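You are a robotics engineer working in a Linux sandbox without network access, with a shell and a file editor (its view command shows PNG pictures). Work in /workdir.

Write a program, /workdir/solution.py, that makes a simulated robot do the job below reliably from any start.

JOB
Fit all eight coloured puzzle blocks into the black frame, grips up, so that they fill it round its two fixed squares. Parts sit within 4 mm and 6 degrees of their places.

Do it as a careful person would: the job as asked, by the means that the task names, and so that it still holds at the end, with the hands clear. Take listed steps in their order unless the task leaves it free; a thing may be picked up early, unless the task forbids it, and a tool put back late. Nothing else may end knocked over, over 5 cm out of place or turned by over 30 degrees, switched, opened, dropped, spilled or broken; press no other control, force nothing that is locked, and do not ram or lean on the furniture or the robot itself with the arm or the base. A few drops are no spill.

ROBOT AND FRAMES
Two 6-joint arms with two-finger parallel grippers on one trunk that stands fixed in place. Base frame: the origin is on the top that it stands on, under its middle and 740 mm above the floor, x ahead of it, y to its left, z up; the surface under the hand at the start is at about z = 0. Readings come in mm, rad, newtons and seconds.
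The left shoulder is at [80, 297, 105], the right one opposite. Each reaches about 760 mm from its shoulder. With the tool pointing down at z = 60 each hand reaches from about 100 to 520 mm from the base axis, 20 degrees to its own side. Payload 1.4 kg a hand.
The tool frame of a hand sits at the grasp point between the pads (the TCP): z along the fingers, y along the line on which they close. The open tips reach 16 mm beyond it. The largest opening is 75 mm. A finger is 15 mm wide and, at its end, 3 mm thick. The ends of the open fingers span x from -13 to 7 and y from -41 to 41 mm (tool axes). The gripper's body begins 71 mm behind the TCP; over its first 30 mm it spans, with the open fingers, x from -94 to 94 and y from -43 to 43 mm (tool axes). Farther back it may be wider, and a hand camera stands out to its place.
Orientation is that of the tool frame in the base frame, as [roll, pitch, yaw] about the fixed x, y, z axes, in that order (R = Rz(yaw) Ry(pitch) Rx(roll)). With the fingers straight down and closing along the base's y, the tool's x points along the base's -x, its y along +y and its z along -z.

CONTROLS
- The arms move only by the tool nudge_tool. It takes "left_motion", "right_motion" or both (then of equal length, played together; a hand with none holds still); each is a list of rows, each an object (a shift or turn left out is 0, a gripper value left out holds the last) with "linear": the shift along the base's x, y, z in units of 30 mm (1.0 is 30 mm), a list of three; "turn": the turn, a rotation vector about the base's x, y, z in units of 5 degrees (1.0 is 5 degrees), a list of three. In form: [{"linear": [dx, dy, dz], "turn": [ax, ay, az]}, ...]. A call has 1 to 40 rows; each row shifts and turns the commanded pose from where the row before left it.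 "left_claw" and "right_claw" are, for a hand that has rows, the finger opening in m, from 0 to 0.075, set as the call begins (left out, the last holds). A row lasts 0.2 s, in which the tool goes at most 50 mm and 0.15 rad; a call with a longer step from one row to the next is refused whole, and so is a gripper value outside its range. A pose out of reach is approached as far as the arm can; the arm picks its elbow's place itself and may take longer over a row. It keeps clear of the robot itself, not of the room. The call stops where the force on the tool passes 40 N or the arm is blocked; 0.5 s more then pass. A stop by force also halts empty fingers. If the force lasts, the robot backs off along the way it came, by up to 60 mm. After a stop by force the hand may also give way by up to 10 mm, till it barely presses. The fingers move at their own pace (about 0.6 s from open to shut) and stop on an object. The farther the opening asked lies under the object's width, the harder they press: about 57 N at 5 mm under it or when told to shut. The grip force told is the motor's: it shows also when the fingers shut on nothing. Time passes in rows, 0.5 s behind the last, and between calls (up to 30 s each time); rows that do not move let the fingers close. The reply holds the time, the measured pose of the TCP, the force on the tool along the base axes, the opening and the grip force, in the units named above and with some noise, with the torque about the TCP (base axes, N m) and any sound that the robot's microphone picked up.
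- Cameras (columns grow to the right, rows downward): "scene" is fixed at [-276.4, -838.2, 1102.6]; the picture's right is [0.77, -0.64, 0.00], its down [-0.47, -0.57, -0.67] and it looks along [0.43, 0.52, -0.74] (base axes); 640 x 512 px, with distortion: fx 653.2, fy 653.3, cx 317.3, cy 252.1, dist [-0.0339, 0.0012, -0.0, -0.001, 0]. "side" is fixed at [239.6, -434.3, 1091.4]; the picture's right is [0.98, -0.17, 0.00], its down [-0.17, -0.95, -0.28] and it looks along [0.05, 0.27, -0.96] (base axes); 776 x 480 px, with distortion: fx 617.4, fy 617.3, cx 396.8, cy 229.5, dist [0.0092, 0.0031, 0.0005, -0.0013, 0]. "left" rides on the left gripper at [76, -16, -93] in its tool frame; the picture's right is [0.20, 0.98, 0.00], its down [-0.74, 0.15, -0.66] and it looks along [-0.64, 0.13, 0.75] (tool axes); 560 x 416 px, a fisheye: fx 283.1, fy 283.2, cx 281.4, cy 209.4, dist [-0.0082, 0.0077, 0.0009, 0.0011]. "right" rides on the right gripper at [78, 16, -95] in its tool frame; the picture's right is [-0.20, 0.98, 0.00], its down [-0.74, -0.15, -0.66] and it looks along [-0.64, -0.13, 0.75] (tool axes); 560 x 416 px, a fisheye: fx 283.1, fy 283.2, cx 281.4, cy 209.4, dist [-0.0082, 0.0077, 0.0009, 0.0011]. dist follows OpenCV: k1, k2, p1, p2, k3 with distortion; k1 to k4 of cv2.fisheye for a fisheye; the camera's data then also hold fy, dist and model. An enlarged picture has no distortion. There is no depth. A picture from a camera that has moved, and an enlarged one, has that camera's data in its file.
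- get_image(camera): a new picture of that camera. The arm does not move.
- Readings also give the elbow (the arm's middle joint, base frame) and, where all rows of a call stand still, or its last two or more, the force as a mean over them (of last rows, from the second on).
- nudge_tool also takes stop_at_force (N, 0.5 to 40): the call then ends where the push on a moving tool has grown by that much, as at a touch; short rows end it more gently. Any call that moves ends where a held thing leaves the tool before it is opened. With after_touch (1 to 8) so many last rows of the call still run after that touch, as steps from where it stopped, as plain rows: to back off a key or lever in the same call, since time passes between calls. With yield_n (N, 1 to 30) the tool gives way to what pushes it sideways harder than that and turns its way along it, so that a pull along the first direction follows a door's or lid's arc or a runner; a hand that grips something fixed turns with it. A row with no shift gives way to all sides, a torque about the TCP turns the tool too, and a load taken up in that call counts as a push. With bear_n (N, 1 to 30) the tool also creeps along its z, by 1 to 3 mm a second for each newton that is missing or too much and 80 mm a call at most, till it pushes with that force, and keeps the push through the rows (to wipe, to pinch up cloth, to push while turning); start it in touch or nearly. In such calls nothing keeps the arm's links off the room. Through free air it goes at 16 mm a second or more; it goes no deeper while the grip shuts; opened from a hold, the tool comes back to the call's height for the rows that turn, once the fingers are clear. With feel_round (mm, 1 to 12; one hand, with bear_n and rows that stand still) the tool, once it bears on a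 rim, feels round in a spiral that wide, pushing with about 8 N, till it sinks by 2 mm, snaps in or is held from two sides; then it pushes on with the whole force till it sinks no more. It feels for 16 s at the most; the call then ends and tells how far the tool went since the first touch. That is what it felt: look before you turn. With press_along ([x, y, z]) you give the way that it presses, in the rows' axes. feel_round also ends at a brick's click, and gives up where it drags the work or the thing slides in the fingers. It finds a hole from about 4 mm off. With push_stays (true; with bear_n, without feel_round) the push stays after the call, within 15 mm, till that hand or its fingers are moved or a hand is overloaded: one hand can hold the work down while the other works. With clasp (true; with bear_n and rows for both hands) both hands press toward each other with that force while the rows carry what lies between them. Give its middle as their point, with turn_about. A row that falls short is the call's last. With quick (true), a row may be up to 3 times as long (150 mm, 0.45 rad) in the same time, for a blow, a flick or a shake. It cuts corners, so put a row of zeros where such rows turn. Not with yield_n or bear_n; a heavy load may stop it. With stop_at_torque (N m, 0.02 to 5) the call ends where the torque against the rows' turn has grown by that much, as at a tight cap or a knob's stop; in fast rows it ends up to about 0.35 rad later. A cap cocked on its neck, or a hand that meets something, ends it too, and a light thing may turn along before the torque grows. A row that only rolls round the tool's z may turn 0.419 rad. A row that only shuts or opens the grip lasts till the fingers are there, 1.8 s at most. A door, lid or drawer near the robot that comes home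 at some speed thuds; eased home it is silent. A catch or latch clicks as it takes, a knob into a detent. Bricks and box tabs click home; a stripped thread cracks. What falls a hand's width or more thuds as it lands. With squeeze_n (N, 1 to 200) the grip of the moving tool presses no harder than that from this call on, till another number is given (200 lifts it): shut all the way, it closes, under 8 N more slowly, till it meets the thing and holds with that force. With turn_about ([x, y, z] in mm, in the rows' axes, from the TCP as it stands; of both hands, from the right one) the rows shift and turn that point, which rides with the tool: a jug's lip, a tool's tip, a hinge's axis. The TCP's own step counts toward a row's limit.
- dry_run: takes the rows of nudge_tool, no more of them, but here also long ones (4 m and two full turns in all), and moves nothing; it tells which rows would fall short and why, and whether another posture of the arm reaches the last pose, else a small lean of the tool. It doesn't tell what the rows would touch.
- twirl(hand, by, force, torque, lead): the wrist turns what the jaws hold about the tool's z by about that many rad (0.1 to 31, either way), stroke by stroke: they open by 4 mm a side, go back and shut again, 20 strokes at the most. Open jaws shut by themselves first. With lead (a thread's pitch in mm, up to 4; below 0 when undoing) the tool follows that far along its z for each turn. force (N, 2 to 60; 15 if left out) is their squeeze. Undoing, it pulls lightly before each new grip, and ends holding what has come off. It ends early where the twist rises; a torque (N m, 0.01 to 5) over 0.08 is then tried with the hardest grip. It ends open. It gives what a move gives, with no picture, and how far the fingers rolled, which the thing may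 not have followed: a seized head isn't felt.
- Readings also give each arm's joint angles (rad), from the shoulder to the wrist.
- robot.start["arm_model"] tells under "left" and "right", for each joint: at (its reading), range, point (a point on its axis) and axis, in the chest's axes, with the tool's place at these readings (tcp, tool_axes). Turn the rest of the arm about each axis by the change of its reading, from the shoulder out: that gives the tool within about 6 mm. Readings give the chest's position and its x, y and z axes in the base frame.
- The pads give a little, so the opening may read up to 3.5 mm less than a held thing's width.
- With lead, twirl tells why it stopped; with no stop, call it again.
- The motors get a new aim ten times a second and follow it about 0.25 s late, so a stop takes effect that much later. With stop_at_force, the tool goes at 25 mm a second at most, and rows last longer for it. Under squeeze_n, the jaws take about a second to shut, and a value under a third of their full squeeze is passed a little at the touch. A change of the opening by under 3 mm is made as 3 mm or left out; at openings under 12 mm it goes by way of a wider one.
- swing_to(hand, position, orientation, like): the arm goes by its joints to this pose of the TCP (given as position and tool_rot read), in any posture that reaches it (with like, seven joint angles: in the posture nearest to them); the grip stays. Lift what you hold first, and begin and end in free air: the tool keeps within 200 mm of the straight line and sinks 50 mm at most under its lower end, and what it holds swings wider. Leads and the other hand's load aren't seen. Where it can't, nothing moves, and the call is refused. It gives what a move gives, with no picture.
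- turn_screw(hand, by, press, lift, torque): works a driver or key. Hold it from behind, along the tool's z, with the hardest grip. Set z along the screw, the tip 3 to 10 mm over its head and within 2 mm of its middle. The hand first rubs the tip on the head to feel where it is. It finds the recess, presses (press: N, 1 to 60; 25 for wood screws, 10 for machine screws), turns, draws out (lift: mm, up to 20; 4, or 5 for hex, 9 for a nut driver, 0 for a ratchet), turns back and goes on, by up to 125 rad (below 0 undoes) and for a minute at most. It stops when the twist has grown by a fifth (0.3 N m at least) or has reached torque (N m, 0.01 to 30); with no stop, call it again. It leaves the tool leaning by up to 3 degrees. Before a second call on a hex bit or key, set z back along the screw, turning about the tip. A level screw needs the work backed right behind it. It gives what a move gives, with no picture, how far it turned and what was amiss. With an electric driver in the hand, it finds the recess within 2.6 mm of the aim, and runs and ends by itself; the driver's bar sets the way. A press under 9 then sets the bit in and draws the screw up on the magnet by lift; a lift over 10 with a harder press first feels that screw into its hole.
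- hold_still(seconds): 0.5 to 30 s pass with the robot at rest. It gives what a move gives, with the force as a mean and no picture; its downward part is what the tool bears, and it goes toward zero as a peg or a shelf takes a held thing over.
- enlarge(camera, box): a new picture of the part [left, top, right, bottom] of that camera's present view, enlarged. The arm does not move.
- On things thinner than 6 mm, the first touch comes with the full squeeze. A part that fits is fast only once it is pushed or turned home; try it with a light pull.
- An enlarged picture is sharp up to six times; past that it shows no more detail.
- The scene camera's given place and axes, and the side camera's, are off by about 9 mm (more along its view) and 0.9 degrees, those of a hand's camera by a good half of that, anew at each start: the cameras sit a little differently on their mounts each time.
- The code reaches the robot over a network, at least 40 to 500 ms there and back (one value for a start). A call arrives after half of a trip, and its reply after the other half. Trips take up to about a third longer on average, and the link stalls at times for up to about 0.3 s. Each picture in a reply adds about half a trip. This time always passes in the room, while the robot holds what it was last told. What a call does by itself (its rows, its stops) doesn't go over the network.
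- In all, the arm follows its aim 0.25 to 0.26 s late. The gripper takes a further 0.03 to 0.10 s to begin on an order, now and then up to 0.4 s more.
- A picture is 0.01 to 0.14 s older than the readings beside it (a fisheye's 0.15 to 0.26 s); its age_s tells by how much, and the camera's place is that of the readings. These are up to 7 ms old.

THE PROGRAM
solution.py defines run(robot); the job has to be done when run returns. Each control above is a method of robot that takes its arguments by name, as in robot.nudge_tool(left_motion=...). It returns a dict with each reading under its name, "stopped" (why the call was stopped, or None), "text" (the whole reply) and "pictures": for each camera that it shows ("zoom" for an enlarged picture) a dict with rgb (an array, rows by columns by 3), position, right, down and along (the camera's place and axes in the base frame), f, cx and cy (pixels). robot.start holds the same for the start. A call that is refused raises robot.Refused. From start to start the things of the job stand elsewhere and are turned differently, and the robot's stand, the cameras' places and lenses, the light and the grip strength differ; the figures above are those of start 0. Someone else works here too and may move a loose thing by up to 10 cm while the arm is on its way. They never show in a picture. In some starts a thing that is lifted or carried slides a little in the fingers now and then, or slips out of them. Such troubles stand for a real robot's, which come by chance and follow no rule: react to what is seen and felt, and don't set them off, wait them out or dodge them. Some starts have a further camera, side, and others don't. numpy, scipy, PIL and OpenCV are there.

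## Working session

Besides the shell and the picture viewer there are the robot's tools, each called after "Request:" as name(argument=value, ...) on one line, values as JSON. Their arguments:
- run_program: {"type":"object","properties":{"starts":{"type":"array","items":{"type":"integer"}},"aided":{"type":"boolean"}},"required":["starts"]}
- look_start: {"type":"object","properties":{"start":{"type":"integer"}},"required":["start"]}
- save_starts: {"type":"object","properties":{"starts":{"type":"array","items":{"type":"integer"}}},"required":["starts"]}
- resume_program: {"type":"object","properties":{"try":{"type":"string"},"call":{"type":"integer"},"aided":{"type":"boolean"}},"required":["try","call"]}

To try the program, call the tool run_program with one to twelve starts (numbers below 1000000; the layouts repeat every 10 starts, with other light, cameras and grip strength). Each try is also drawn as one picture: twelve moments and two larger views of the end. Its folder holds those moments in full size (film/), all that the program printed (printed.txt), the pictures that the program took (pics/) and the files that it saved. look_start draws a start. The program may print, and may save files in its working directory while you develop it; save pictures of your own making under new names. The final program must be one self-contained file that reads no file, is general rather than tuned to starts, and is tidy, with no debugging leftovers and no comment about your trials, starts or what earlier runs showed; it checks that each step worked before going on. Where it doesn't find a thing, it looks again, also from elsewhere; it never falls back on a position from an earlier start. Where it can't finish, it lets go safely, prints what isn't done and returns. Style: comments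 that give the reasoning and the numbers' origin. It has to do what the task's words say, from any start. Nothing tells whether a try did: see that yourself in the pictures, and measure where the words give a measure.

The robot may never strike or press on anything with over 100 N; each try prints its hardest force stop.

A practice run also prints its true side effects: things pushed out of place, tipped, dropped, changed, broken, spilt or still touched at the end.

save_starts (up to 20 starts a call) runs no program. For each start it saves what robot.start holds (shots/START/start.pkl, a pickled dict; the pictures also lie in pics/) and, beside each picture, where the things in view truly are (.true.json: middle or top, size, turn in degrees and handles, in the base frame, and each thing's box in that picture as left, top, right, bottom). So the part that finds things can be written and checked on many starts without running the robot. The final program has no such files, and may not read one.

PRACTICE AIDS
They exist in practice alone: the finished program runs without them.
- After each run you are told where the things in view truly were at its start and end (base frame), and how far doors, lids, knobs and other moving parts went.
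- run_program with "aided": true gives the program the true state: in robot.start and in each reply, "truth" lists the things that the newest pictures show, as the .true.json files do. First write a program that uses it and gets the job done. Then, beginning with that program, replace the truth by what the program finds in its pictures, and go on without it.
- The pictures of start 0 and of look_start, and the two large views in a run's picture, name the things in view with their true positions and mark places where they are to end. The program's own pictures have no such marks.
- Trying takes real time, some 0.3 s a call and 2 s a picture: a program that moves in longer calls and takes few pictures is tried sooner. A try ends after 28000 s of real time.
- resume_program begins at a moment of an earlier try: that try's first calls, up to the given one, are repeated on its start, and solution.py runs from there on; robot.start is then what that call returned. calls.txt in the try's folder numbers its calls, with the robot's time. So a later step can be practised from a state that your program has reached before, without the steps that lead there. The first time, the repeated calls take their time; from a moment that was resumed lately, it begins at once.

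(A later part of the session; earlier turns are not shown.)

```bash
cd /workdir; cat src/b_view.py src/c_find.py
```

```text
# ---------------------------------------------------------------- pictures
class View:
    """A picture with its lens model and the camera's pose as the robot gives it."""

    def __init__(self, picture):
        self.rgb = picture["rgb"].astype(np.float32)
        self.size = np.array(self.rgb.shape[1::-1])
        self.focal = np.array([picture["f"], picture.get("fy", picture["f"])])
        self.centre = np.array([picture["cx"], picture["cy"]])
        self.fisheye = picture.get("model") == "fisheye"
        self.dist = np.array(picture.get("dist", np.zeros(4)))
        self.pose = pose(picture["position"])
        axes = np.array([picture["right"], picture["down"], picture["along"]]).T
        self.pose[:3, :3] = Rotation.from_matrix(axes).as_matrix()
        self.masked = np.zeros(self.rgb.shape[:2], np.uint8)  # pixels that show the hand or nothing
        self.maps = {}

    def bend(self, square):
        k = self.dist
        return 1 + square * (k[0] + square * (k[1] + self.fisheye * square * (k[2] + square * k[3])))

    def project(self, points):
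        """Pixels of points given in the camera's frame."""
        if self.fisheye:
            radius = np.hypot(points[..., :1], points[..., 1:2]) + 1e-9
            flat = points[..., :2] * np.arctan2(radius, points[..., 2:]) / radius
        else:
            flat = np.clip(points[..., :2] / np.maximum(points[..., 2:], 1e-3), -3, 3)
        return flat * self.bend((flat ** 2).sum(-1, keepdims=True)) * self.focal + self.centre

    def rays(self, pixels):
        flat = bent = (np.asarray(pixels, float) - self.centre) / self.focal
        for _ in range(4):
            flat = bent / self.bend((flat ** 2).sum(-1, keepdims=True))
        if not self.fisheye:
            return unit(np.concatenate([flat, np.ones_like(flat[..., :1])], -1))
        angle = np.linalg.norm(flat, axis=-1, keepdims=True)
        return np.concatenate([unit(flat) * np.sin(angle), np.cos(angle)], -1)

    def on_level(self, pixels, z):
        """Where the pixels' lines of sight meet the height z, in the base frame."""
        rays = self.rays(pixels) @ self.pose[:3, :3].T
        return self.pose[:3, 3] + rays * (z - self.pose[2, 3]) / np.minimum(rays[..., 2:], -1e-3)

    def shows(self, pixels, margin=0):
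        inside = ((pixels >= margin) & (pixels <= self.size - 1 - margin)).all(-1)
        x, y = np.moveaxis(np.clip(pixels, 0, self.size - 1).round().astype(int), -1, 0)
        return inside & (self.masked[y, x] == 0)

    def likeness(self, name):
        """For each pixel, from 0 to 1, how much it looks like the named part."""
        if not self.maps:
            smooth = cv2.GaussianBlur(self.rgb, (0, 0), 0.7)
            hue, saturation, value = cv2.split(cv2.cvtColor(smooth / 255, cv2.COLOR_RGB2HSV))
            plain = (saturation < 0.35) & (value > 0.22) & (self.masked == 0)
            level = np.median(value[plain]) if plain.any() else 0.5
            self.maps = {"hue": hue, "value": value / level, "saturation": saturation,
                         "vivid": ramp(saturation, 0.3, 0.55) * ramp(saturation * value / level, 0.08, 0.2)}
        if name not in self.maps:
            value, vivid = self.maps["value"], self.maps["vivid"]
            if name == "frame":
                found = ramp(value, 0.7, 0.45) * (1 - vivid)
            elif name == "white":
                found = np.log(value * (1 - self.maps["saturation"]) + 0.2)
            else:
                def away(hue):
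                    return np.abs((self.maps["hue"] - hue + 180) % 360 - 180)
                rival = np.min([away(hue) for other, hue in HUES.items() if other != name], 0)
                found = vivid * ramp(rival - away(HUES[name]), -4, 4) * ramp(away(HUES[name]), 35, 25)
            self.maps[name] = found.astype(np.float32)
        return self.maps[name]


def ramp(x, zero, one):
    return np.clip((x - zero) / (one - zero), 0, 1)


def sample(image, pixels):
    return cv2.remap(image, np.float32(pixels), None, cv2.INTER_LINEAR, borderMode=cv2.BORDER_REPLICATE)


# ---------------------------------------------------------------- fitting solids to edges
# The least and the most by which a pose is taken to be off once its outline fits (mm, rad).
SCATTER = [0.7, 0.7, 0.4, 0.004, 0.004, 0.01], [2, 2, 2, 0.025, 0.025, 0.025]


class Body:
    """A solid at a pose, with the spread (shift and turn along its own axes) that the pose may be off."""

    def __init__(self, solid, at, spread=None, held=False):
        self.solid, self.at, self.expected, self.spread = solid, at.copy(), at.copy(), spread
        self.held = held  # a held body moves with the camera
        self.seen = self.support = self.score = 0  # its edge samples in view, and two measures of fit from 0 to 1


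def visible_edges(view, camera, body, bodies, margin):
    """A body's edge samples that the picture shows: indices, pixels, outward normals, and which are outline."""
    solid, T = body.solid, inverse(camera) @ body.at
    lifted = solid.points + 0.03 * (solid.first + solid.second)
    hidden, backed = solid.crossed(lifted, inverse(T)[:3, 3])
    index = np.flatnonzero(~hidden & view.shows(view.project(moved(T, solid.points)), margin))
    for other in bodies:
        if other is not body and len(index):
            back = inverse(other.at)
            index = index[~other.solid.crossed(moved(back @ body.at, lifted[index]), moved(back, camera[:3, 3]))[0]]
    points = solid.points[index]
    pixels = view.project(moved(T, points))
    along = unit(view.project(moved(T, points + 0.1 * solid.ways[index])) - pixels)
    normals = along[:, ::-1] * [1, -1]
    away = solid.second[index] + np.where(backed[index, None], -1, 1) * solid.first[index]
    normals *= np.sign(((view.project(moved(T, points + 0.1 * away)) - pixels) * normals).sum(1, keepdims=True))
    return index, pixels, normals, ~backed[index]


def colour_share(view, camera, body, bodies):
    """How much of a block's inside has its colour, as far as the picture shows it."""
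    points = moved(body.at, body.solid.core)
    pixels = view.project(moved(inverse(camera), points))
    shown = view.shows(pixels)
    for other in bodies:
        if other is not body and shown.any():
            back = inverse(other.at)
            shown &= ~other.solid.crossed(moved(back, points), moved(back, camera[:3, 3]))[0]
    if shown.sum() < 3:
        return 1.0
    colour = view.likeness(body.solid.name)
    if body.solid.name == "white":
        colour = (1 - view.maps["vivid"]) * (1 - view.likeness("frame"))
    return sample(colour, pixels[None, shown]).mean()


def steps_across(image, pixels, normals, reach):
    """How much the image falls outward across each edge sample, at offsets half a pixel apart."""
    offsets = np.arange(-reach - 1.25, reach + 1.3, 0.5)
    line = pixels[:, None] + normals[:, None] * offsets[:, None]
    beside = (normals[:, ::-1] * [1.2, -1.2])[:, None]
    profile = (sample(image, line - beside) + sample(image, line) + sample(image, line + beside)) / 3
    return offsets[:-3] + 0.75, profile[:, :-3] - profile[:, 3:]


def nearest_peaks(offsets, steps, expected, width):
    """The clearest step near each expected offset: where it is, and how strong."""
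    peaks = steps[:, 1:-1] * ((steps[:, 1:-1] >= steps[:, 2:]) & (steps[:, 1:-1] > steps[:, :-2]))
    apart = np.abs(offsets[1:-1] - np.reshape(expected, (-1, 1))) / width
    peaks = peaks * (apart <= 1)
    best, rows = (peaks * np.exp(-apart ** 2)).argmax(1), np.arange(len(steps))
    before, top, after = (steps[rows, best + k] for k in range(3))
    shift = np.clip(0.25 * (before - after) / np.minimum(before - 2 * top + after, -1e-9), -0.5, 0.5)
    return offsets[best + 1] + shift, peaks[rows, best]


def pixel_slopes(view, T, points, normals):
    """How far edge samples move across themselves in the picture, with their body's pose and with the camera's."""
    seen = moved(T, points)
    slope = np.array([((view.project(seen + 0.01 * axis) - view.project(seen)) * normals).sum(1)
                      for axis in np.eye(3)]).T * 100
    own = slope @ T[:3, :3]
    return np.c_[own, np.cross(points, own), -slope, -np.cross(seen, slope)]


def consensus(offsets, steps, slopes):
    """The offsets at which one change of pose puts most edge samples on a step.

    Left to itself, a fit settles on whichever of several parallel edges lies nearest, so many fits
    are run side by side from scattered poses. The slopes are scaled to the pose's spread."""
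    table = np.array([nearest_peaks(offsets, steps, offset, 8) for offset in offsets[::2]])
    changes = np.random.default_rng(0).normal(size=(150, 6)) * np.linspace(0, 1.5, 150)[:, None]
    for scale in (5, 3, 2, 1.4, 1, 1):
        expected = changes @ slopes.T
        rows = np.clip(np.rint(expected - offsets[0]), 0, len(table) - 1).astype(int)
        found, strength = np.moveaxis(table[rows, :, np.arange(len(slopes))], -1, 0)
        weight = np.sqrt(ramp(strength, 4, 60)) / (1 + ((found - expected) / scale) ** 2)
        normal = (slopes.T * weight[:, None]) @ slopes + np.eye(6) * scale ** 2
        changes = np.linalg.solve(normal, ((weight * found) @ slopes)[..., None])[..., 0]
    return expected[np.argmax(weight.sum(1) - 0.5 * (changes ** 2).sum(1))]


def match_edges(view, camera, bodies, reach, coarse):
    """Pairs each body's visible edge samples with places in the picture, up to `reach` pixels off.

    Coarse matching follows only the outline in the part's own colour, which nothing else is mistaken
    for. Fine matching takes every edge, save those that have another too close beside them."""
    edges = [visible_edges(view, camera, body, bodies, 3) for body in bodies]
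    all_pixels, all_normals = (np.concatenate([e[k] for e in edges]) for k in (1, 2))
    # The upper edge of a block's chamfer is faint: it gives way to the lower one where they merge.
    faint = [body.solid.points[edge[0], 2] == TOP for body, edge in zip(bodies, edges)]
    tree, all_faint = cKDTree(all_pixels), np.concatenate(faint)
    matches = []
    for body, (index, pixels, normals, rim), own_faint in zip(bodies, edges, faint):
        keep = body.solid.points[index, 2] == THICK if body.solid.name == "white" else rim
        if len(index) and not coarse:
            near = np.minimum(tree.query(pixels, 8, distance_upper_bound=8)[1], len(all_pixels) - 1)
            apart = all_pixels[near] - pixels[:, None]
            across = np.abs((apart * normals[:, None]).sum(2))
            rival = (np.abs((all_normals[near] * normals[:, None]).sum(2)) > 0.9) & (all_faint[near] <= own_faint[:, None])
            keep = ~(rival & (across > 0.3) & (across < 3) & (np.linalg.norm(apart, axis=2) < 8)).any(1)
        index, pixels, normals = index[keep], pixels[keep], normals[keep]
        offset = weight = np.zeros(0)
        if len(index) and coarse:
            offsets, steps = steps_across(view.likeness(body.solid.name), pixels, normals, reach)
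            offset, strength = nearest_peaks(offsets, np.maximum(steps, 0), 0, reach)
            weight = ramp(strength, 0.08, 0.3)
        elif len(index):
            offsets, steps = steps_across(view.rgb, pixels, normals, reach)
            steps, expected = np.linalg.norm(steps, axis=2), 0
            if reach > 3:
                spread = np.clip(0 if body.spread is None else body.spread, *SCATTER)
                slopes = pixel_slopes(view, inverse(camera) @ body.at, body.solid.points[index], normals)
                expected = consensus(offsets, steps, slopes[:, :6] * spread)
            offset, strength = nearest_peaks(offsets, steps, expected, min(reach, 3))
            weight = ramp(strength, 4, 25)
        matches.append((index, pixels + normals * offset[:, None], normals, weight))
    return matches


def support(ways, met):
    """The share of edge samples that met an edge. A part that is off along its length still meets most, but none across."""
    along = np.abs(ways[:, :2])
    return min(met.sum() / max(len(met), 1), 1.6 * ((met @ along + 4) / (along.sum(0) + 4)).min())


def refine(view, bodies, reaches, camera=None, camera_spread=None, coarse=False):
    """Moves the bodies that have a spread, and the camera if it has one, till the edges fit. Returns the camera."""
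    camera = expected = view.pose if camera is None else camera
    size = 6 * len(bodies) + 6
    for reach in reaches:
        matches = match_edges(view, camera, bodies, reach, coarse)
        for round_ in range(3):
            scale = 0.3 * reach / (1 + round_ * (0.5 if coarse else 0.2 * reach))
            normal, pull = np.zeros((size, size)), np.zeros(size)
            for k, (body, (index, found, normals, weight)) in enumerate(zip(bodies, matches)):
                T, points = inverse(camera) @ body.at, body.solid.points[index]
                miss = ((found - view.project(moved(T, points))) * normals).sum(1)
                J = pixel_slopes(view, T, points, normals)
                J[:, 6:] *= not body.held
                # Neighbouring samples err alike, so each counts as if it were a pixel or more off.
                w = weight / (1 + (miss / scale) ** 2) / max(1, scale) ** 2
                rows = np.r_[6 * k:6 * k + 6, size - 6:size]
                normal[np.ix_(rows, rows)] += J.T @ (J * w[:, None])
                pull[rows] += J.T @ (w * miss)
                body.seen, body.support = len(index), support(body.solid.ways[index], (np.abs(miss) < 1) & (weight > 0.1))
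            priors = [(b.spread, inverse(b.expected) @ b.at) for b in bodies] + [(camera_spread, inverse(expected) @ camera)]
            for k, (spread, off) in enumerate(priors):
                rows = np.arange(6 * k, 6 * k + 6)
                stiffness = 1e12 if spread is None else 1 / np.square(spread)
                normal[rows, rows] += stiffness
                pull[rows] -= stiffness * six(off)
            steps = np.linalg.solve(normal, pull).reshape(-1, 6)
            ride = camera @ pose(steps[-1, :3], steps[-1, 3:]) @ inverse(camera)
            camera = camera @ pose(steps[-1, :3], steps[-1, 3:])
            for body, step in zip(bodies, steps):
                body.at = body.at @ pose(step[:3], step[3:])
                if body.held:
                    body.at, body.expected = ride @ body.at, ride @ body.expected
    for body in bodies:
        # The blocks' edges are much alike, and an empty hole has some of them, too.
        if not coarse and colour_share(view, camera, body, bodies) < 0.45:
            body.support = 0
    return camera


# ---------------------------------------------------------------- finding a part anywhere in a picture
PIXEL, TILE = 2.0, 200  # mm: the grain of the view from above, and the tiles it is searched in


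def from_above(view, name, centre, half, z):
    """The likeness map as seen from above on the height z, and where the picture covers it."""
    steps = np.arange(-half, half + 1) * PIXEL
    x, y = np.meshgrid(centre[0] + steps, centre[1] + steps)
    pixels = view.project(moved(inverse(view.pose), np.dstack([x, y, np.full_like(x, z)])))
    seen, likeness = view.shows(pixels), sample(view.likeness(name), pixels)
    if name == "white":
        # White is as light as the table: what marks it is a light strip narrower than 30 mm.
        disc = cv2.getStructuringElement(cv2.MORPH_ELLIPSE, (15, 15))
        likeness = ramp(cv2.morphologyEx(likeness, cv2.MORPH_TOPHAT, disc), 0.03, 0.25)
    return likeness, seen


def stencil(solid, yaw, slant, half, level):
    """Weights that give 1 for the solid's silhouette on a clear ground and 0 for any even ground."""
    corners = moved(pose(turn=yaw * UP), solid.corners)
    if solid.name == "white":
        corners = corners[:, 1::2]  # only its top faces are light
    flat = (corners[..., :2] + (corners[..., 2:] - level) * slant) / PIXEL + half
    inside = np.zeros((2 * half + 1,) * 2, np.uint8)
    for box in flat:
        cv2.fillConvexPoly(inside, cv2.convexHull(np.int32(box * 16)), 1, shift=4)
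    ring = cv2.dilate(inside, np.ones((7, 7), np.uint8)) - inside
    return np.float32(inside / inside.sum() - ring / ring.sum())


def guesses(view, solid, centre, radius, z):
    """Flat poses on the height z that the picture suggests for a solid, the best first."""
    reach = round((np.abs(solid.boxes).max() * 1.42 + 20) / PIXEL)
    half, eye, found = round(TILE / 2 / PIXEL), view.pose[:3, 3], []
    count = int(np.ceil(2 * radius / TILE))
    for tile in itertools.product((np.arange(count) - (count - 1) / 2) * TILE, repeat=2):
        middle = centre[:2] + np.array(tile)
        likeness, seen = from_above(view, solid.name, middle, half + reach, z + THICK)
        slant = (middle - eye[:2]) / (eye[2] - z)
        if (likeness * seen).sum() * PIXEL ** 2 < CELL ** 2:
            continue
        likeness[~seen] = 0.25
        slant /= max(1, np.linalg.norm(slant) / 2)
        for yaw in np.radians(np.arange(0, 180, 6) if solid.name == "frame" else np.arange(0, 360, 12)):
            scores = cv2.matchTemplate(likeness, stencil(solid, yaw, slant, reach, THICK), cv2.TM_CCORR)
            _, score, _, spot = cv2.minMaxLoc(scores)
            found.append((score, yaw, middle + (np.array(spot) - half) * PIXEL))
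    kept = []
    for score, yaw, place in sorted(found, key=lambda guess: -guess[0]):
        if score > 0.3 and all(np.linalg.norm(place - p) > 15 or np.cos(yaw - a) < 0.9 for _, a, p in kept):
            kept.append((score, yaw, place))
    return [(score, pose([*place, z], yaw * UP)) for score, yaw, place in kept]


def reaches_for(view, point, distance):
    """For something up to a distance off at a point: the search lengths in pixels, coarse and fine."""
    per_mm = view.focal[0] / np.linalg.norm(point - view.pose[:3, 3])
    coarse = [round(distance * per_mm * 0.7 ** k) + 2 for k in range(9) if distance * 0.7 ** k > 1.8]
    return coarse, [round(4 * per_mm) + 1, 3, 2, 2]


def fit(view, solid, at, spread=(20, 20, 6, 0.15, 0.15, 0.3), distance=10):
    """Fits one solid. Left out, the spread is that of a flat guess, which may turn out to lie tilted."""
    body = Body(solid, at, spread)
    coarse, fine = reaches_for(view, at[:3, 3], distance)
    refine(view, [body], coarse, coarse=True)
    rivals = [body]
    if solid.name == "white":
        # Its sides are light as well, so the edge at their foot may have been taken for the top's.
        rivals.append(copy.copy(body))
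        rivals[1].at = body.at @ pose((THICK - FOOT) * UP)
    for rival in rivals:
        refine(view, [rival], fine)
    body = max(rivals, key=lambda rival: rival.support)
    # Folds and shadows offer edges anywhere, so the outline has to be of the right colour as well.
    coloured = match_edges(view, view.pose, [body], fine[0] // 3 + 1, coarse=True)[0][3]
    body.score = min(body.support, coloured.sum() / max(len(coloured), 20))
    return body


def search(view, solid, centre, radius):
    """The best fit of a solid within a radius of a place, or None."""
    best = None
    for _, at in guesses(view, solid, centre, radius, FLOOR_Z if solid.name == "frame" else BOARD_Z)[:5]:
        body = fit(view, solid, at)
        if best is None or body.score > best.score:
            best = body
        if best.score > 0.8:
            break
    return best
```

```bash
cd /workdir; cat src/d_arm.py src/e_eye.py src/f_plan.py
```

```text
# ---------------------------------------------------------------- the arm
ELBOW = 0.45  # rad: the elbow is straight at 0.24, and near there the robot no longer follows the rows
FRICTION = np.array([5.5, 24, 16, 15, 12, 14.5]) / 1000  # rad: how far a slowly turning joint trails its aim


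class Kinematics:
    """The six turning joints of one arm, from robot.start["arm_model"]."""

    def __init__(self, start, side):
        model, chest = start["arm_model"][side], np.array(start["chest position"])
        self.used = [i for i, (low, high) in enumerate(model["range"]) if high > low]
        self.zero = np.array(model["at"])[self.used]
        self.low, self.high = np.array(model["range"])[self.used].T
        self.low[2] = ELBOW
        self.points = np.array(model["point"])[self.used] + chest
        self.axes = unit(np.array(model["axis"])[self.used])
        self.tool = pose(np.array(model["tcp"]) + chest)
        self.tool[:3, :3] = Rotation.from_matrix(np.array(model["tool_axes"]).T).as_matrix()

    def chain(self, joints):
        """The tool's pose, and each joint's point and axis."""
        T, points, axes = np.eye(4), np.zeros((6, 3)), np.zeros((6, 3))
        for i, angle in enumerate(joints - self.zero):
            points[i], axes[i] = T[:3, :3] @ self.points[i] + T[:3, 3], T[:3, :3] @ self.axes[i]
            step = pose(turn=self.axes[i] * angle)
            step[:3, 3] = self.points[i] - step[:3, :3] @ self.points[i]
            T = T @ step
        return T @ self.tool, points, axes

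    def forward(self, joints):
        return self.chain(joints)[0]

    def solve(self, goal, joints, margin=0.0):
        """Joint angles for a pose, starting from the given ones, and the miss that is left (mm; 1 rad is 200)."""
        lever, last = np.array([1, 1, 1, 200, 200, 200]), np.inf
        low, high = self.low + margin, self.high - margin
        for _ in range(40):
            T, points, axes = self.chain(joints)
            miss = lever * np.r_[goal[:3, 3] - T[:3, 3], cv2.Rodrigues(goal[:3, :3] @ T[:3, :3].T)[0].ravel()]
            size = np.linalg.norm(miss)
            if size < 0.005 or abs(last - size) < 0.002 * size:
                break
            J = np.r_[np.cross(axes, T[:3, 3] - points).T, axes.T] * lever[:, None]
            for _ in range(2):
                step = np.linalg.solve(J.T @ J + 20 * np.eye(6), J.T @ miss)
                J[:, np.where(step < 0, joints <= low, joints >= high)] = 0  # the others must do without a joint at its end
            joints = np.clip(joints + step / max(1, np.abs(step).max() / 0.5), low, high)
            last = size
        return joints, size

    def posture(self, goal):
        """Joint angles for a pose with some travel to spare in every joint, or None."""
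        seed = np.array([self.bearing(goal[:3, 3]), 0.5, 1.3, 1.3, np.pi / 2, 0.0])
        joints, miss = self.solve(goal, seed, margin=0.07)
        return joints if miss < 0.5 else None

    def fine_turns(self, goal, point, joints):
        """The turns of shoulder and wrist that take a point of the tool to its place at a pose, and square the yaw."""
        turns, chosen = np.zeros(6), [1, 3, 4, 5]
        for _ in range(3):
            T, points, axes = self.chain(joints + turns)
            J = np.r_[np.cross(axes, moved(T, point) - points).T, axes.T[2:]]
            miss = np.r_[moved(goal, point) - moved(T, point), turn_of(goal @ inverse(T))[2]]
            turns[chosen] += np.linalg.lstsq(J[:, chosen], miss, rcond=None)[0]
        return turns

    def bearing(self, point):
        return np.arctan2(*(point - self.points[0])[1::-1])

    def radius(self, point):
        return np.hypot(*(point - self.points[0])[:2])

    def at(self, radius, bearing, z):
        return np.array([*(self.points[0, :2] + radius * np.array([np.cos(bearing), np.sin(bearing)])), z])

    def tipped(self, tool, height):
        """The pose to which the shoulder joint alone lifts the tool by about that height."""
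        bearing = self.bearing(tool[:3, 3])
        pivot = self.at(self.radius(self.points[1]), bearing, self.points[1, 2])
        turn = np.array([np.sin(bearing), -np.cos(bearing), 0]) * height / np.hypot(*(tool[:3, 3] - pivot)[:2])
        return pose(pivot, turn) @ pose(-pivot) @ tool

    def raised(self, tool, height):
        """A pose that much higher: straight up near the base; far out the reach would not last for that."""
        return pose(height * UP) @ tool if self.radius(tool[:3, 3]) < 340 else self.tipped(tool, height)


class Stopped(Exception):
    """The robot ended a move early."""


class Arm:
    """Moves one arm by its joints. Friction leaves each joint short of its aim, so the aims lead by as much."""

    def __init__(self, robot, side):
        self.robot, self.side = robot, side
        self.model = Kinematics(robot.start, side)
        self.read(robot.start)
        self.aim = self.joints  # the commanded posture, which no reading tells

    def read(self, reply):
        side = self.side
        self.tool = pose(reply[side + "_position"])
        self.tool[:3, :3] = Rotation.from_euler("xyz", reply[side + "_tool_rot"]).as_matrix()
        # The pose is told more finely than the joint angles are.
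        self.angles = list(reply[side + "_joint angles"])
        self.joints = self.model.solve(self.tool, np.array(self.angles)[self.model.used])[0]
        self.opening = reply[side + "_grip_width"]

    def friction(self, joints):
        """It grows with the weight that the shoulder and the wrist hold out."""
        tool = self.model.forward(joints)
        lever = self.model.radius(moved(tool, -70 * UP))
        return FRICTION * [1, 0.1 + lever / 465, 1, 1 + 0.6 * np.hypot(*tool[:2, 2]), 1, 1]

    def anchor(self):
        """Rows only shift the commanded pose; a swing to where the tool stands sets it outright."""
        aim = self.joints
        with contextlib.suppress(self.robot.Refused):
            self.read(self.robot.swing_to(hand=self.side, position=self.tool[:3, 3].tolist(), like=self.angles,
                                          orientation=Rotation.from_matrix(self.tool[:3, :3]).as_euler("xyz").tolist()))
            self.aim = aim

    def play(self, aims, opening=None):
        """Runs through joint aims, a row each, or several where one would be too long."""
        rows, poses = [], [self.model.forward(joints) for joints in (self.aim, *aims)]
        for a, b in zip(poses, poses[1:]):
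            shift, turn = b[:3, 3] - a[:3, 3], turn_of(b @ inverse(a))
            count = int(max(np.linalg.norm(shift) / 45, np.linalg.norm(turn) / 0.14)) + 1
            rows += [{"linear": (shift / 30 / count).tolist(), "turn": (np.degrees(turn) / 5 / count).tolist()}] * count
        claw = {} if opening is None else {self.side + "_claw": opening / 1000}
        for first in range(0, len(rows), 40):
            reply = self.robot.nudge_tool(**{self.side + "_motion": rows[first:first + 40]}, **claw)
            self.read(reply)
            if reply["stopped"]:
                self.aim = self.joints
                raise Stopped(reply["stopped"])
        self.aim = aims[-1]

    def follow(self, path, opening=None, lead=None):
        """Takes the joints themselves along a path of postures and leaves them at rest."""
        path = np.array(path)
        way = np.sign(np.diff(path, axis=0, prepend=[self.joints])) * (np.abs(path - self.joints).max(0) > 0.001)
        leads = way * ([self.friction(joints) for joints in path] if lead is None else lead)
        aims = np.clip(path + leads, self.model.low, self.model.high)
        # The slack is taken up first, so that all joints set off together, and given back last, so that none creeps.
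        self.play([self.joints + 0.7 * leads[0], *aims, aims[-1], aims[-1], path[-1]], opening)

    def line(self, goal, pace):
        """Postures to a pose, about `pace` mm apart; the tool swings round the shoulder and eases in and out."""
        model = self.model
        last = model.posture(goal)
        last = model.solve(goal, self.joints, margin=0.05)[0] if last is None else last
        ends = [(model.radius(p), model.bearing(p), p[2]) for p in (self.tool[:3, 3], model.forward(last)[:3, 3])]
        length = max(np.linalg.norm(goal[:3, 3] - self.tool[:3, 3]), 250 * np.abs(last - self.joints).max())
        path = []
        for share in (1 - np.cos(np.linspace(0, np.pi, int(1.2 * length / pace) + 4)[1:-1])) / 2:
            joints = self.joints + share * (last - self.joints)
            between = model.forward(joints)
            between[:3, 3] = model.at(*np.average(ends, 0, [1 - share, share]))
            fitted, miss = model.solve(between, joints, margin=0.03)
            path.append(fitted if miss < 1 else joints)
        return path + [last]

    def go(self, goal, opening=None, pace=25):
        """A move through free air. Where the robot has cut it short to spare itself, the aim is set anew."""
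        self.follow(self.line(goal, pace), opening)
        note("      go", (self.aim - self.joints) * 1000, six(inverse(goal) @ self.tool) * [1, 1, 1, 57, 57, 57])
        if np.abs(self.aim - self.joints).max() > 0.025:
            self.anchor()

    def inch(self, goal, point, lower=True):
        """Works a point of the tool to its place at a nearby pose, in steps of 4 mm at most. Tells whether it got there.

        Base and elbow stick the worst, so they rest. The wrist sets place and yaw, and the shoulder the
        height; without `lower` the wrist only makes ready for that. A joint that falls short is led
        farther the next time, up to a push of about 5 N."""
        friction, lever = self.friction(self.joints), self.model.radius(self.tool[:3, 3])
        lead, least = 0.8 * friction, [1, 1.0 / lever if lower else 1, 1, 0.0015, 0.0018, 0.004]
        for _ in range(12):
            turns = self.model.fine_turns(goal, point, self.joints)
            turns *= np.abs(turns) > least
            note("      inch", turns * 1000, lead * 1000)
            if not turns.any():
                return True
            turns /= max(1, abs(turns[1]) * lever / 4, np.abs(turns).max() / 0.03)
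            target = self.joints + turns
            self.follow(np.linspace(self.joints, target, 3 + int(np.abs(turns).max() / 0.008))[1:], lead=lead)
            short = np.sign(turns) * (target - self.joints)
            blocked = (lead >= friction + 0.012) & (short > 0.7 * np.abs(turns))
            if blocked[1] or (blocked.any() and not turns[1]):
                break
            lead = np.clip(lead + 1.2 * short, 0.5 * friction, friction + 0.012)
        return False

    def grip(self, opening):
        """Moves the fingers while the joints rest."""
        self.play([self.joints] * 5, opening)


# ---------------------------------------------------------------- the hand's camera
TIP_X, TIP_Y, TIP_Z = 5.5, 1.5, 16.0  # a fingertip's corner nearest the camera; y from the pad outward
# Cuts through a finger, as the camera shows it: z, x of its back, y of its inner and outer face.
FINGER = [(16, -5.5, 0, 2.8), (0, -20, 0, 5.3), (-13, -30, 0.7, 7.4), (-33, -45, 2, 15.8),
          (-54, -60, 3.5, 24.5), (-66, -66, 4, 24.5)]
LENS_RIM = 0.97  # rad off its axis, the fisheye's picture turns black


class Eye:
    """The camera on a hand. Its pictures come placed by the arm's reading, with the hand masked out."""

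    def __init__(self, robot, arm):
        self.robot, self.arm = robot, arm
        self.lens = View(robot.start["pictures"][arm.side])
        self.mount = inverse(arm.tool) @ self.lens.pose

    def look(self, points=None, margin=8):
        """The whole picture, or an enlarged one of the given points."""
        camera = self.arm.tool @ self.mount
        if points is None:
            view = View(self.robot.get_image(camera=self.arm.side)["pictures"][self.arm.side])
            pixels = np.moveaxis(np.indices(view.size), 0, -1).transpose(1, 0, 2)
            view.masked[np.linalg.norm((pixels - view.centre) / view.focal, axis=2) > LENS_RIM] = 1
        else:
            pixels = self.lens.project(moved(inverse(camera), np.reshape(points, (-1, 3))))
            low = np.clip(pixels.min(0) - margin, 0, self.lens.size - 60)
            high = np.clip(pixels.max(0) + margin, low + 60, self.lens.size)
            box = [int(x) for x in (*low, *high)]
            view = View(self.robot.enlarge(camera=self.arm.side, box=box)["pictures"]["zoom"])
        view.pose = camera
        self.mask(view)
        return view

    def mask(self, view):
        half, spare, pieces = self.arm.opening / 2, 0.9, []
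        for side in (-1, 1):
            cuts = [[(x, side * (half + y), z + spare) for x in (back - spare, TIP_X + spare)
                     for y in (inner - spare, outer + spare)] for z, back, inner, outer in FINGER]
            pieces += [a + b for a, b in zip(cuts, cuts[1:])]
        pieces += [list(itertools.product((-60, 9), (y, y + 10), (-61, -110))) for y in range(-60, 60, 10)]
        for piece in pieces:
            points = moved(inverse(self.mount), piece)
            points[:, 2] = np.maximum(points[:, 2], 8)
            cv2.fillConvexPoly(view.masked, cv2.convexHull(np.int32(view.project(points) * 4)), 1, shift=2)

    def fingertips(self, view, top):
        """The pixels of slim dark tips, in a band of the fingers' front plane that ends at z = top."""
        grain, half = 0.1, self.arm.opening / 2 + 35
        y, z = np.meshgrid(np.arange(-half, half, grain), np.arange(top, top - 40, -grain))
        pixels = view.project(moved(inverse(self.mount), np.dstack([np.full_like(y, TIP_X), y, z])))
        light = sample(cv2.GaussianBlur(view.rgb.max(2), (0, 0), 0.6), pixels)
        labels = cv2.connectedComponents(np.uint8(light < np.mean(np.percentile(light, [1, 60]))))[1]
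        seen = []
        for label in set(labels[-1]) - {0, *labels[0], *labels[:, 0], *labels[:, -1]}:
            rows, columns = np.nonzero(labels == label)
            depth = (rows - rows.min()) * grain
            if depth.max() > 12 and np.ptp(columns[depth < 4]) * grain < 9:
                column = round(columns[depth < 1.5].mean())
                seen.append((column, pixels[rows.min(), column]))
        return np.array([pixel for _, pixel in sorted(seen, key=lambda tip: tip[0])])

    def calibrate(self):
        """Shifts the camera's mount till the fingertips are where it sees them. Needs a light ground.

        The mount is some 5 mm off along each axis; the slanted view doubles that along the fingers."""
        half = self.arm.opening / 2 + TIP_Y
        tips = np.array([[TIP_X, -half, TIP_Z], [TIP_X, half, TIP_Z]])
        view = self.look(moved(self.arm.tool, list(itertools.product([TIP_X], (-half - 25, half + 25), (-25, 70)))))
        for top in TIP_Z + 14 + np.array([0, 18, -18, 36, -36]):
            seen = self.fingertips(view, top)
            if len(seen) == 2:
                found = least_squares(lambda shift: (view.project(moved(inverse(self.mount), tips - shift)) - seen).ravel(),
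                                      np.zeros(3))
                if np.abs(found.fun).max() < 2.5 and np.linalg.norm(found.x) < 35:
                    self.mount = pose(found.x) @ self.mount
                    return True
        return False


# ---------------------------------------------------------------- the puzzle
def turned(cells, quarters):
    for _ in range(quarters % 4):
        cells = [(-y, x) for x, y in cells]
    return cells


def exact_cover(free, names):
    """For each block its grip's cell, quarter turns and cells, so that together they fill the free cells."""
    if not names:
        return None if free else {}
    first = min(free)
    for name, quarters in itertools.product(names, range(4)):
        shape = turned(SHAPES[name], quarters)
        x, y = np.subtract(first, min(shape))
        cells = {(x + dx, y + dy) for dx, dy in shape}
        rest = exact_cover(free - cells, [n for n in names if n != name]) if cells <= free else None
        if rest is not None:
            return {name: ((x, y), quarters, cells), **rest}
    return None


class Puzzle:
    """The places of the blocks in the frame, and the room that is left between them."""

    def __init__(self, fixed, cover):
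        self.solid = frame_solid(fixed)
        self.places = {name: pose([*cell_centre(cell), 0], quarters * np.pi / 2 * UP)
                       for name, (cell, quarters, _) in cover.items()}
        self.middles = {name: cell_centre(list(cells)).mean(0) for name, (_, _, cells) in cover.items()}
        owners = {cell: name for name, (_, _, cells) in cover.items() for cell in cells}
        # One row for each end of each cell side on a block's outline: the block, its neighbour, where, which way.
        self.joins = [(name, owners.get((x + dx, y + dy)), cell_centre((x + dx / 2 + end * dy, y + dy / 2 + end * dx)), (dx, dy))
                      for (x, y), name in owners.items() for dx, dy in ((1, 0), (0, 1), (-1, 0), (0, -1))
                      for end in (-0.47, 0.47) if owners.get((x + dx, y + dy)) != name]

    def offset(self, name, at):
        """How far a block is from its place: x and y of its middle, and its turn."""
        shift, middle = at @ inverse(self.places[name]), np.r_[self.middles[name], 0]
        return np.r_[(moved(shift, middle) - middle)[:2], yaw_of(shift)]

    def shifted(self, name, offset, z):
        middle = np.r_[self.middles[name], 0]
        return pose(middle + [*offset[:2], z], offset[2] * UP) @ pose(-middle) @ self.places[name]

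    def gaps(self, offsets):
        """The gap in mm at each join, for the given offsets of all blocks."""
        def shift(name, point):
            if name is None:
                return np.zeros(2)
            (x, y), offset = point - self.middles[name], offsets[name]
            return offset[:2] + offset[2] * np.array([-y, x])
        return np.array([2 * GAP + (shift(other, point) - shift(name, point)) @ way
                         for name, other, point, way in self.joins])

    def best_offset(self, name, placed):
        """The offset that leaves the most room for this block and for those still to come."""
        known = {other: self.offset(other, at) for other, at in placed.items() if other != name}
        free = [other for other in self.places if other not in known]
        scale = np.tile([1, 1, 1 / 30], len(free))

        def gaps(x):
            return self.gaps({**known, **dict(zip(free, (x * scale).reshape(-1, 3)))})
        base = gaps(0 * scale)
        slopes = np.array([gaps(x) - base for x in np.eye(len(scale))]).T
        x = least_squares(lambda x: np.exp(np.minimum(-(base + slopes @ x) / 0.8, 20)), 0 * scale).x
        return (x * scale).reshape(-1, 3)[free.index(name)]


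# ---------------------------------------------------------------- holding a block
PAD = np.array([-1.0, 0.0, 9.5])  # the middle of the pads' last 13 mm, in the tool's frame


def pointing(place, heading, lean):
    """A tool pose with the fingers down, leaning toward the heading; the camera trails them."""
    return pose(place, heading * UP) @ pose(turn=(0, np.pi - lean, 0))


def hold_pose(heading, lean):
    """The tool's pose in the frame of a block whose grip it holds.

    The tips stay 5 mm over the block's top (2 mm at a lean), since they would drag it along as they open.
    A hand that has to lean far is short of reach, and takes the grip up to 4 mm less deep."""
    return pointing((TOP + 11.5) * UP, heading, lean) @ pose(-PAD - 4 * ramp(lean, 0.7, 0.95) * UP)
```

```bash
cd /workdir; sed -n 1,260p src/g_job.py
```

```text
# ---------------------------------------------------------------- the job
WIDE, AJAR = 75, 32  # mm: the fingers' opening to look between them, and to pass over a grip
CARRY = 52  # mm over the board: a carried block's underside clears the grips in the frame by 18 mm
GATE = THICK - 2  # mm over the frame's floor: here a sinking block's chamfers have passed those round its hole
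SEATED = 3.0  # mm: no corner of a seated block is farther from its place; that leaves it under 6 degrees, too
LOOKOUT = 150  # mm: the hand's height for looking round, with the fingertips above the T-shirts
# How far a pose may be off along and about its axes (mm, rad):
FAR = [8, 8, 8, 0.03, 0.03, 0.03]  # after a long move of the arm
NEAR = [3, 3, 3, 0.007, 0.007, 0.01]  # after a short one
GRIPPED = [2, 2, 2, 0.01, 0.01, 0.02]  # after the fingers have shut on it, or let it go
STEADY = [0.3, 0.3, 0.3, 0.003, 0.003, 0.003]  # while they hold it
SLID = [6, 6, 6, 0.2, 0.2, 0.2]  # after it has slid in them
RESTING = [0.3, 0.3, 0.02, 0.0005, 0.0005, 0.008]  # while it lies in the frame, where others may nudge it


class Setback(Exception):
    """A step did not work; the block has to be looked for afresh."""


class Job:
    def __init__(self, robot):
        self.robot = robot
        self.arm, self.idle = Arm(robot, "right"), Arm(robot, "left")
        self.model = self.arm.model
        self.eye = Eye(robot, self.arm)
        self.site = self.puzzle = None  # the frame's pose as the arm's readings place it, and its layout
        self.loose, self.placed = {}, {}  # blocks' poses: in the base frame, and in the frame's
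        self.held = None  # the held block's pose in the tool's frame
        self.missed = {name: [] for name in BLOCKS}  # the tool's poses with which a block was not taken
        self.tries = dict.fromkeys(BLOCKS, 0)
        self.doubt = False  # whether the placed blocks have to be looked over
        self.troubles = Setback, Stopped, robot.Refused

    # ------------------------------------------------------------ looking
    def viewpoint(self, point, turn=0.0):
        """A pose from which the camera sees a point beyond or between the fingertips."""
        radius, bearing = self.model.radius(point), self.model.bearing(point)
        for lean, back in ((0, 0), (10, 20), (20, 45), (30, 70), (35, 100), (40, 140), (40, 220), (40, 300)):
            goal = pointing(self.model.at(max(radius - back, 150), bearing, LOOKOUT), bearing + turn, np.radians(lean))
            if self.strain(goal) < 0.4:
                return goal
        raise Setback("it is out of reach")

    def rounds(self):
        """Poses from which the hand's camera sees all that the arm can reach."""
        for radius, bearings in ((330, (15, -20, 50, -55)), (170, (-20, 30, 70))):
            for bearing in np.radians(bearings):
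                yield pointing(self.model.at(radius, bearing, LOOKOUT + 20), bearing, 0.2)

    def travel(self, goal):
        self.arm.go(goal, WIDE if self.held is None else None)

    def overviews(self):
        yield View(self.robot.get_image(camera="scene")["pictures"]["scene"])
        for goal in self.rounds():
            self.travel(goal)
            yield self.eye.look()

    def hints(self, solid, last):
        """Places to look for a part: where it was last seen, then what one overview after another suggests."""
        if last is not None:
            yield last
        for view in self.overviews():
            body = search(view, solid, self.model.at(280, 0.3, 0), 500)
            if body and body.score > 0.5 and self.model.radius(body.at[:3, 3]) < 780:
                yield body.at

    def notice(self, view, centre, radius):
        """Notes where a picture plainly shows loose blocks."""
        for name, solid in BLOCKS.items():
            body = None if name in self.placed else search(view, solid, centre, radius)
            if body and body.score > 0.7:
                self.loose[name] = body.at

    def close_look(self, solid, at, spread, twists=(0,)):
        """Fits a part, known to a few mm, in an enlarged picture. Returns its pose, or None."""
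        starts = [at @ pose(turn=twist * UP) for twist in twists]
        view = self.eye.look([moved(start, solid.corners) for start in starts], margin=10 + 2 * spread[0])
        fits = [fit(view, solid, start, spread, distance) for start in starts for distance in (0, 2 * spread[0])]
        if max(body.support for body in fits) < 0.7:
            fits.append(fit(view, solid, at, SLID, 15))
        body = max(fits, key=lambda body: body.support)
        note("close", view, [body], None)
        return body.at if body.support > 0.5 and body.seen > 20 else None

    def inspections(self, solid, last):
        """Goes to look at each place where a part may be, from several sides, and gives the poses it finds."""
        for hint in self.hints(solid, last):
            for turn in (0, 0.8, -0.8):
                self.travel(self.viewpoint(hint[:3, 3], turn))
                view = self.eye.look()
                self.notice(view, hint[:3, 3], 300)
                body = search(view, solid, hint[:3, 3], 200)
                note("inspect %.2f" % (body.score if body else 0), view, [body] if body else [], None)
                if body and body.score > 0.5:
                    hint = body.at
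                    at = self.close_look(solid, hint, FAR)
                    if at is not None:
                        yield at
                elif turn:
                    break

    def prepare(self):
        """Lifts both hands clear of what lies on the table, and finds where the hand's camera sits."""
        if self.idle.tool[2, 3] < LOOKOUT:
            self.idle.go(pose((LOOKOUT + 20 - self.idle.tool[2, 3]) * UP) @ self.idle.tool, pace=8)
        self.arm.go(pose((LOOKOUT - self.arm.tool[2, 3]) * UP) @ self.arm.tool, 50)
        for goal in [None, *self.rounds()]:
            if goal is not None:
                self.arm.go(goal, 50)
            self.arm.grip(50)
            if self.eye.calibrate():
                return self.notice(View(self.robot.start["pictures"]["scene"]), self.model.at(280, 0.3, 0), 500)
        raise Setback("the hand's camera does not show the fingertips")

    def find_frame(self):
        """Finds the frame; the first time also its two fixed squares, and so where each block belongs."""
        bare = frame_solid([])
        grid = list(itertools.product(range(COLUMNS), range(ROWS)))
        tops = np.c_[cell_centre(grid), np.full(len(grid), RIM)]
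        for at in self.inspections(bare, self.site):
            if self.puzzle:
                self.site = at @ pose(turn=np.pi * UP * (at[:3, 0] @ self.site[:3, 0] < 0))
                return
            view = self.eye.look(moved(at, bare.corners))
            pixels = view.project(moved(inverse(view.pose) @ at, tops))
            dark = sample(cv2.blur(view.likeness("frame"), (9, 9)), pixels[None])[0] * view.shows(pixels)
            fixed = [grid[i] for i in np.argsort(-dark)[:2]]
            cover = exact_cover(set(grid) - set(fixed), list(SHAPES)) if np.sort(dark)[-2] > 0.25 + np.sort(dark)[-3] else None
            note("squares", fixed, np.sort(dark)[-4:])
            if cover:
                self.site, self.puzzle = at, Puzzle(fixed, cover)
                return
        if not self.puzzle:  # later on, blocks may hide it; the board's stops hold it where it was
            raise Setback("the frame with its two fixed squares is not to be seen")

    def find(self, name):
        for at in self.inspections(BLOCKS[name], self.loose.get(name)):
            self.loose[name] = at
            return at
        self.loose.pop(name, None)
        raise Setback("it is not to be seen")

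    # ------------------------------------------------------------ choosing a hold
    def strain(self, tool):
        """How awkward a pose is: near the end of a joint, stretched, or cramped. Infinite out of reach."""
        # The robot keeps the camera about 90 mm from the axis of the arm's base, which is 100 mm high.
        camera = (tool @ self.eye.mount)[:3, 3]
        room = np.hypot(self.model.radius(camera), max(camera[2] - 100, 0))
        joints = self.model.posture(tool) if room > 95 else None
        if joints is None:
            return np.inf
        return np.maximum([abs(joints[5]) - 1.6, 0.95 - joints[2], 2 * (joints[3] - 1.35), (115 - room) / 40], 0).sum()

    def misgiving(self, name, tool):
        """Counts the tries with much the same pose of the tool in which a block was not taken."""
        return sum(np.linalg.norm(six(inverse(tool) @ other) * [1, 1, 1, 100, 100, 100]) < 30 for other in self.missed[name])

    def from_frame(self, points):
        """The least distance, seen from above, from some points to the frame."""
        out = np.abs(moved(inverse(self.site), points)[:, :2]) - self.puzzle.solid.boxes.max((0, 1))[:2]
        return np.linalg.norm(np.maximum(out, 0), axis=1).min()

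    def clearance(self, name, points):
        """The same to the frame and to other blocks."""
        points = np.reshape(points, (-1, 3))
        least = self.from_frame(points)
        for other, at in self.loose.items():
            if other != name:
                cells = moved(at, np.c_[CELL * np.array(SHAPES[other]), np.zeros(5)])
                least = min(least, np.linalg.norm(points[:, None, :2] - cells[:, :2], axis=2).min() - 0.7 * CELL)
        return least

    def camera_is_clear(self, name, block, hold):
        """A hand that leans far carries its camera low. The camera's case reaches 18 mm from its lens."""
        camera = (block @ hold @ self.eye.mount)[:3, 3]
        # A block that lies flat shows what is level better than the arm's readings do.
        level = block if tilt_of(block) < 0.12 else pose(block[:3, 3])
        beside_board = (np.abs(moved(inverse(self.site), block[:3, 3])[:2]) > BOARD).any()
        height = moved(inverse(level), camera)[2] - 18 - BOARD_Z * beside_board
        return height > TALL + 15 or (height > 4 and self.clearance(name, camera) > 35)

    def direct_hold(self, name, block):
        """The best hold with which a block can be taken and then put in its place, or None."""
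        place, best, cheapest = self.site @ self.puzzle.places[name], None, 1.5
        middle = np.r_[np.mean(SHAPES[name], 0), 0]
        for lean, quarters in itertools.product(np.radians([0, 6, 12, 18]), range(4)):
            hold = hold_pose(quarters * np.pi / 2, lean)
            # The fingers hide what lies beyond them, so the block's bulk is best toward the camera.
            cost = 2 * lean - 0.2 * middle @ hold[:3, 0] + self.misgiving(name, block @ hold)
            for at in (block, place):
                cost += self.strain(at @ hold) if cost < cheapest else np.inf
            if cost < cheapest and self.camera_is_clear(name, block, hold):
                best, cheapest = hold, cost
        return best

    def rough_hold(self, name, block):
        """The best hold with which a block can be taken at all, if need be by its grip's corners."""
        best, cheapest = None, np.inf
        for twist, lean, quarters in itertools.product(np.radians([0, -12, 12, -24, 24, -35, 35, 45]),
                                                       np.radians([*range(0, 40, 4), *range(40, 70, 2), -8, -16, -24, -32]), range(4)):
            hold, cost = hold_pose(quarters * np.pi / 2 + twist, lean), abs(lean) + abs(twist)
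            if cost < cheapest and self.camera_is_clear(name, block, hold):
                cost += 2 * self.strain(block @ hold) + 0.5 * self.misgiving(name, block @ hold)
                if cost < cheapest:
                    best, cheapest = hold, cost
        if best is None:
            raise Setback("it is out of reach")
        note("rough", six(best) * [1, 1, 1, 57, 57, 57], np.degrees(np.pi - tilt_of(best)), self.model.posture(block @ best))
        return best

    def choose_hold(self, name, block):
        """A hold for the block, and whether it will do for putting it in its place."""
        hold = self.direct_hold(name, block)
        return (self.rough_hold(name, block), False) if hold is None else (hold, True)

    def free_spot(self, name):
        """The tool's pose for setting the held block down on the board, where a better hold can be had."""
        cells = np.c_[CELL * np.array(SHAPES[name]), np.zeros(5)]
        here = (self.arm.tool @ self.held)[:3, 3]
        # A block that hangs too far askew is set down as if it hung straight; it then tips flat.
        for hold in (inverse(self.held), hold_pose(yaw_of(inverse(self.held) @ pointing(0, 0, 0)), 0)):
            spots = []
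            for x, y, yaw in itertools.product(range(-280, 281, 20), range(-80, 81, 20), np.radians(range(0, 360, 15))):
                at = self.site @ pose([x, y, BOARD_Z - FLOOR_Z], yaw * UP)
                if abs(x) > 120 and 220 < self.model.radius(at[:3, 3]) < 440:
                    ahead = np.cos(yaw_of(at @ hold @ pointing(0, 0, 0)) - self.model.bearing(at[:3, 3]))
                    spots.append((np.linalg.norm(at[:3, 3] - here) - 60 * ahead, at))
            spots.sort(key=lambda spot: spot[0])
            for room, (_, at) in itertools.product((50, 35, 22), spots):
                if (self.clearance(name, moved(at, cells)) > room and self.camera_is_clear(name, at, hold)
                        and self.strain(at @ hold) < 0.1 and self.direct_hold(name, at) is not None):
                    return at @ hold
        raise Setback("there is no free spot to set it down")

    # ------------------------------------------------------------ taking and setting down
    def take(self, name, block):
        """Closes in on a block's grip, looking again at each stage, and lifts it. Tells whether the hold is direct."""
        arm, spread, height, strain, missed = self.arm, FAR, 35, -np.inf, self.missed[name]
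        for _ in range(6):
            if height == 35 and (spread is FAR or self.strain(block @ hold) > strain + 0.05):
                hold, direct = self.choose_hold(name, block)
                strain = self.strain(block @ hold)
                note("BLOCK", name, six(block), direct, np.degrees(np.pi - tilt_of(hold)), self.model.posture(block @ hold))
                aimed = block @ hold
            arm.go(self.model.raised(block @ hold, height), AJAR, pace=20 if spread is FAR else 6)
            block = self.close_look(BLOCKS[name], block, spread)
            if block is None:
                raise Setback("it is no longer where it was")
            self.loose[name], spread = block, NEAR
            off = np.abs(six(inverse(arm.tool) @ self.model.raised(block @ hold, height)))
            note("take", height, off * [1, 1, 1, 57, 57, 57])
            if height < 35 and (off < [7, 5, 9, 0.06, 0.06, 0.06]).all():
                break
            # At the edge of the reach, a few mm more call for another hold.
            if height == 35 and (off < [15, 12, 20, 0.15, 0.15, 0.15]).all() and self.strain(block @ hold) <= strain + 0.05:
                arm.anchor()
                height = 7
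```

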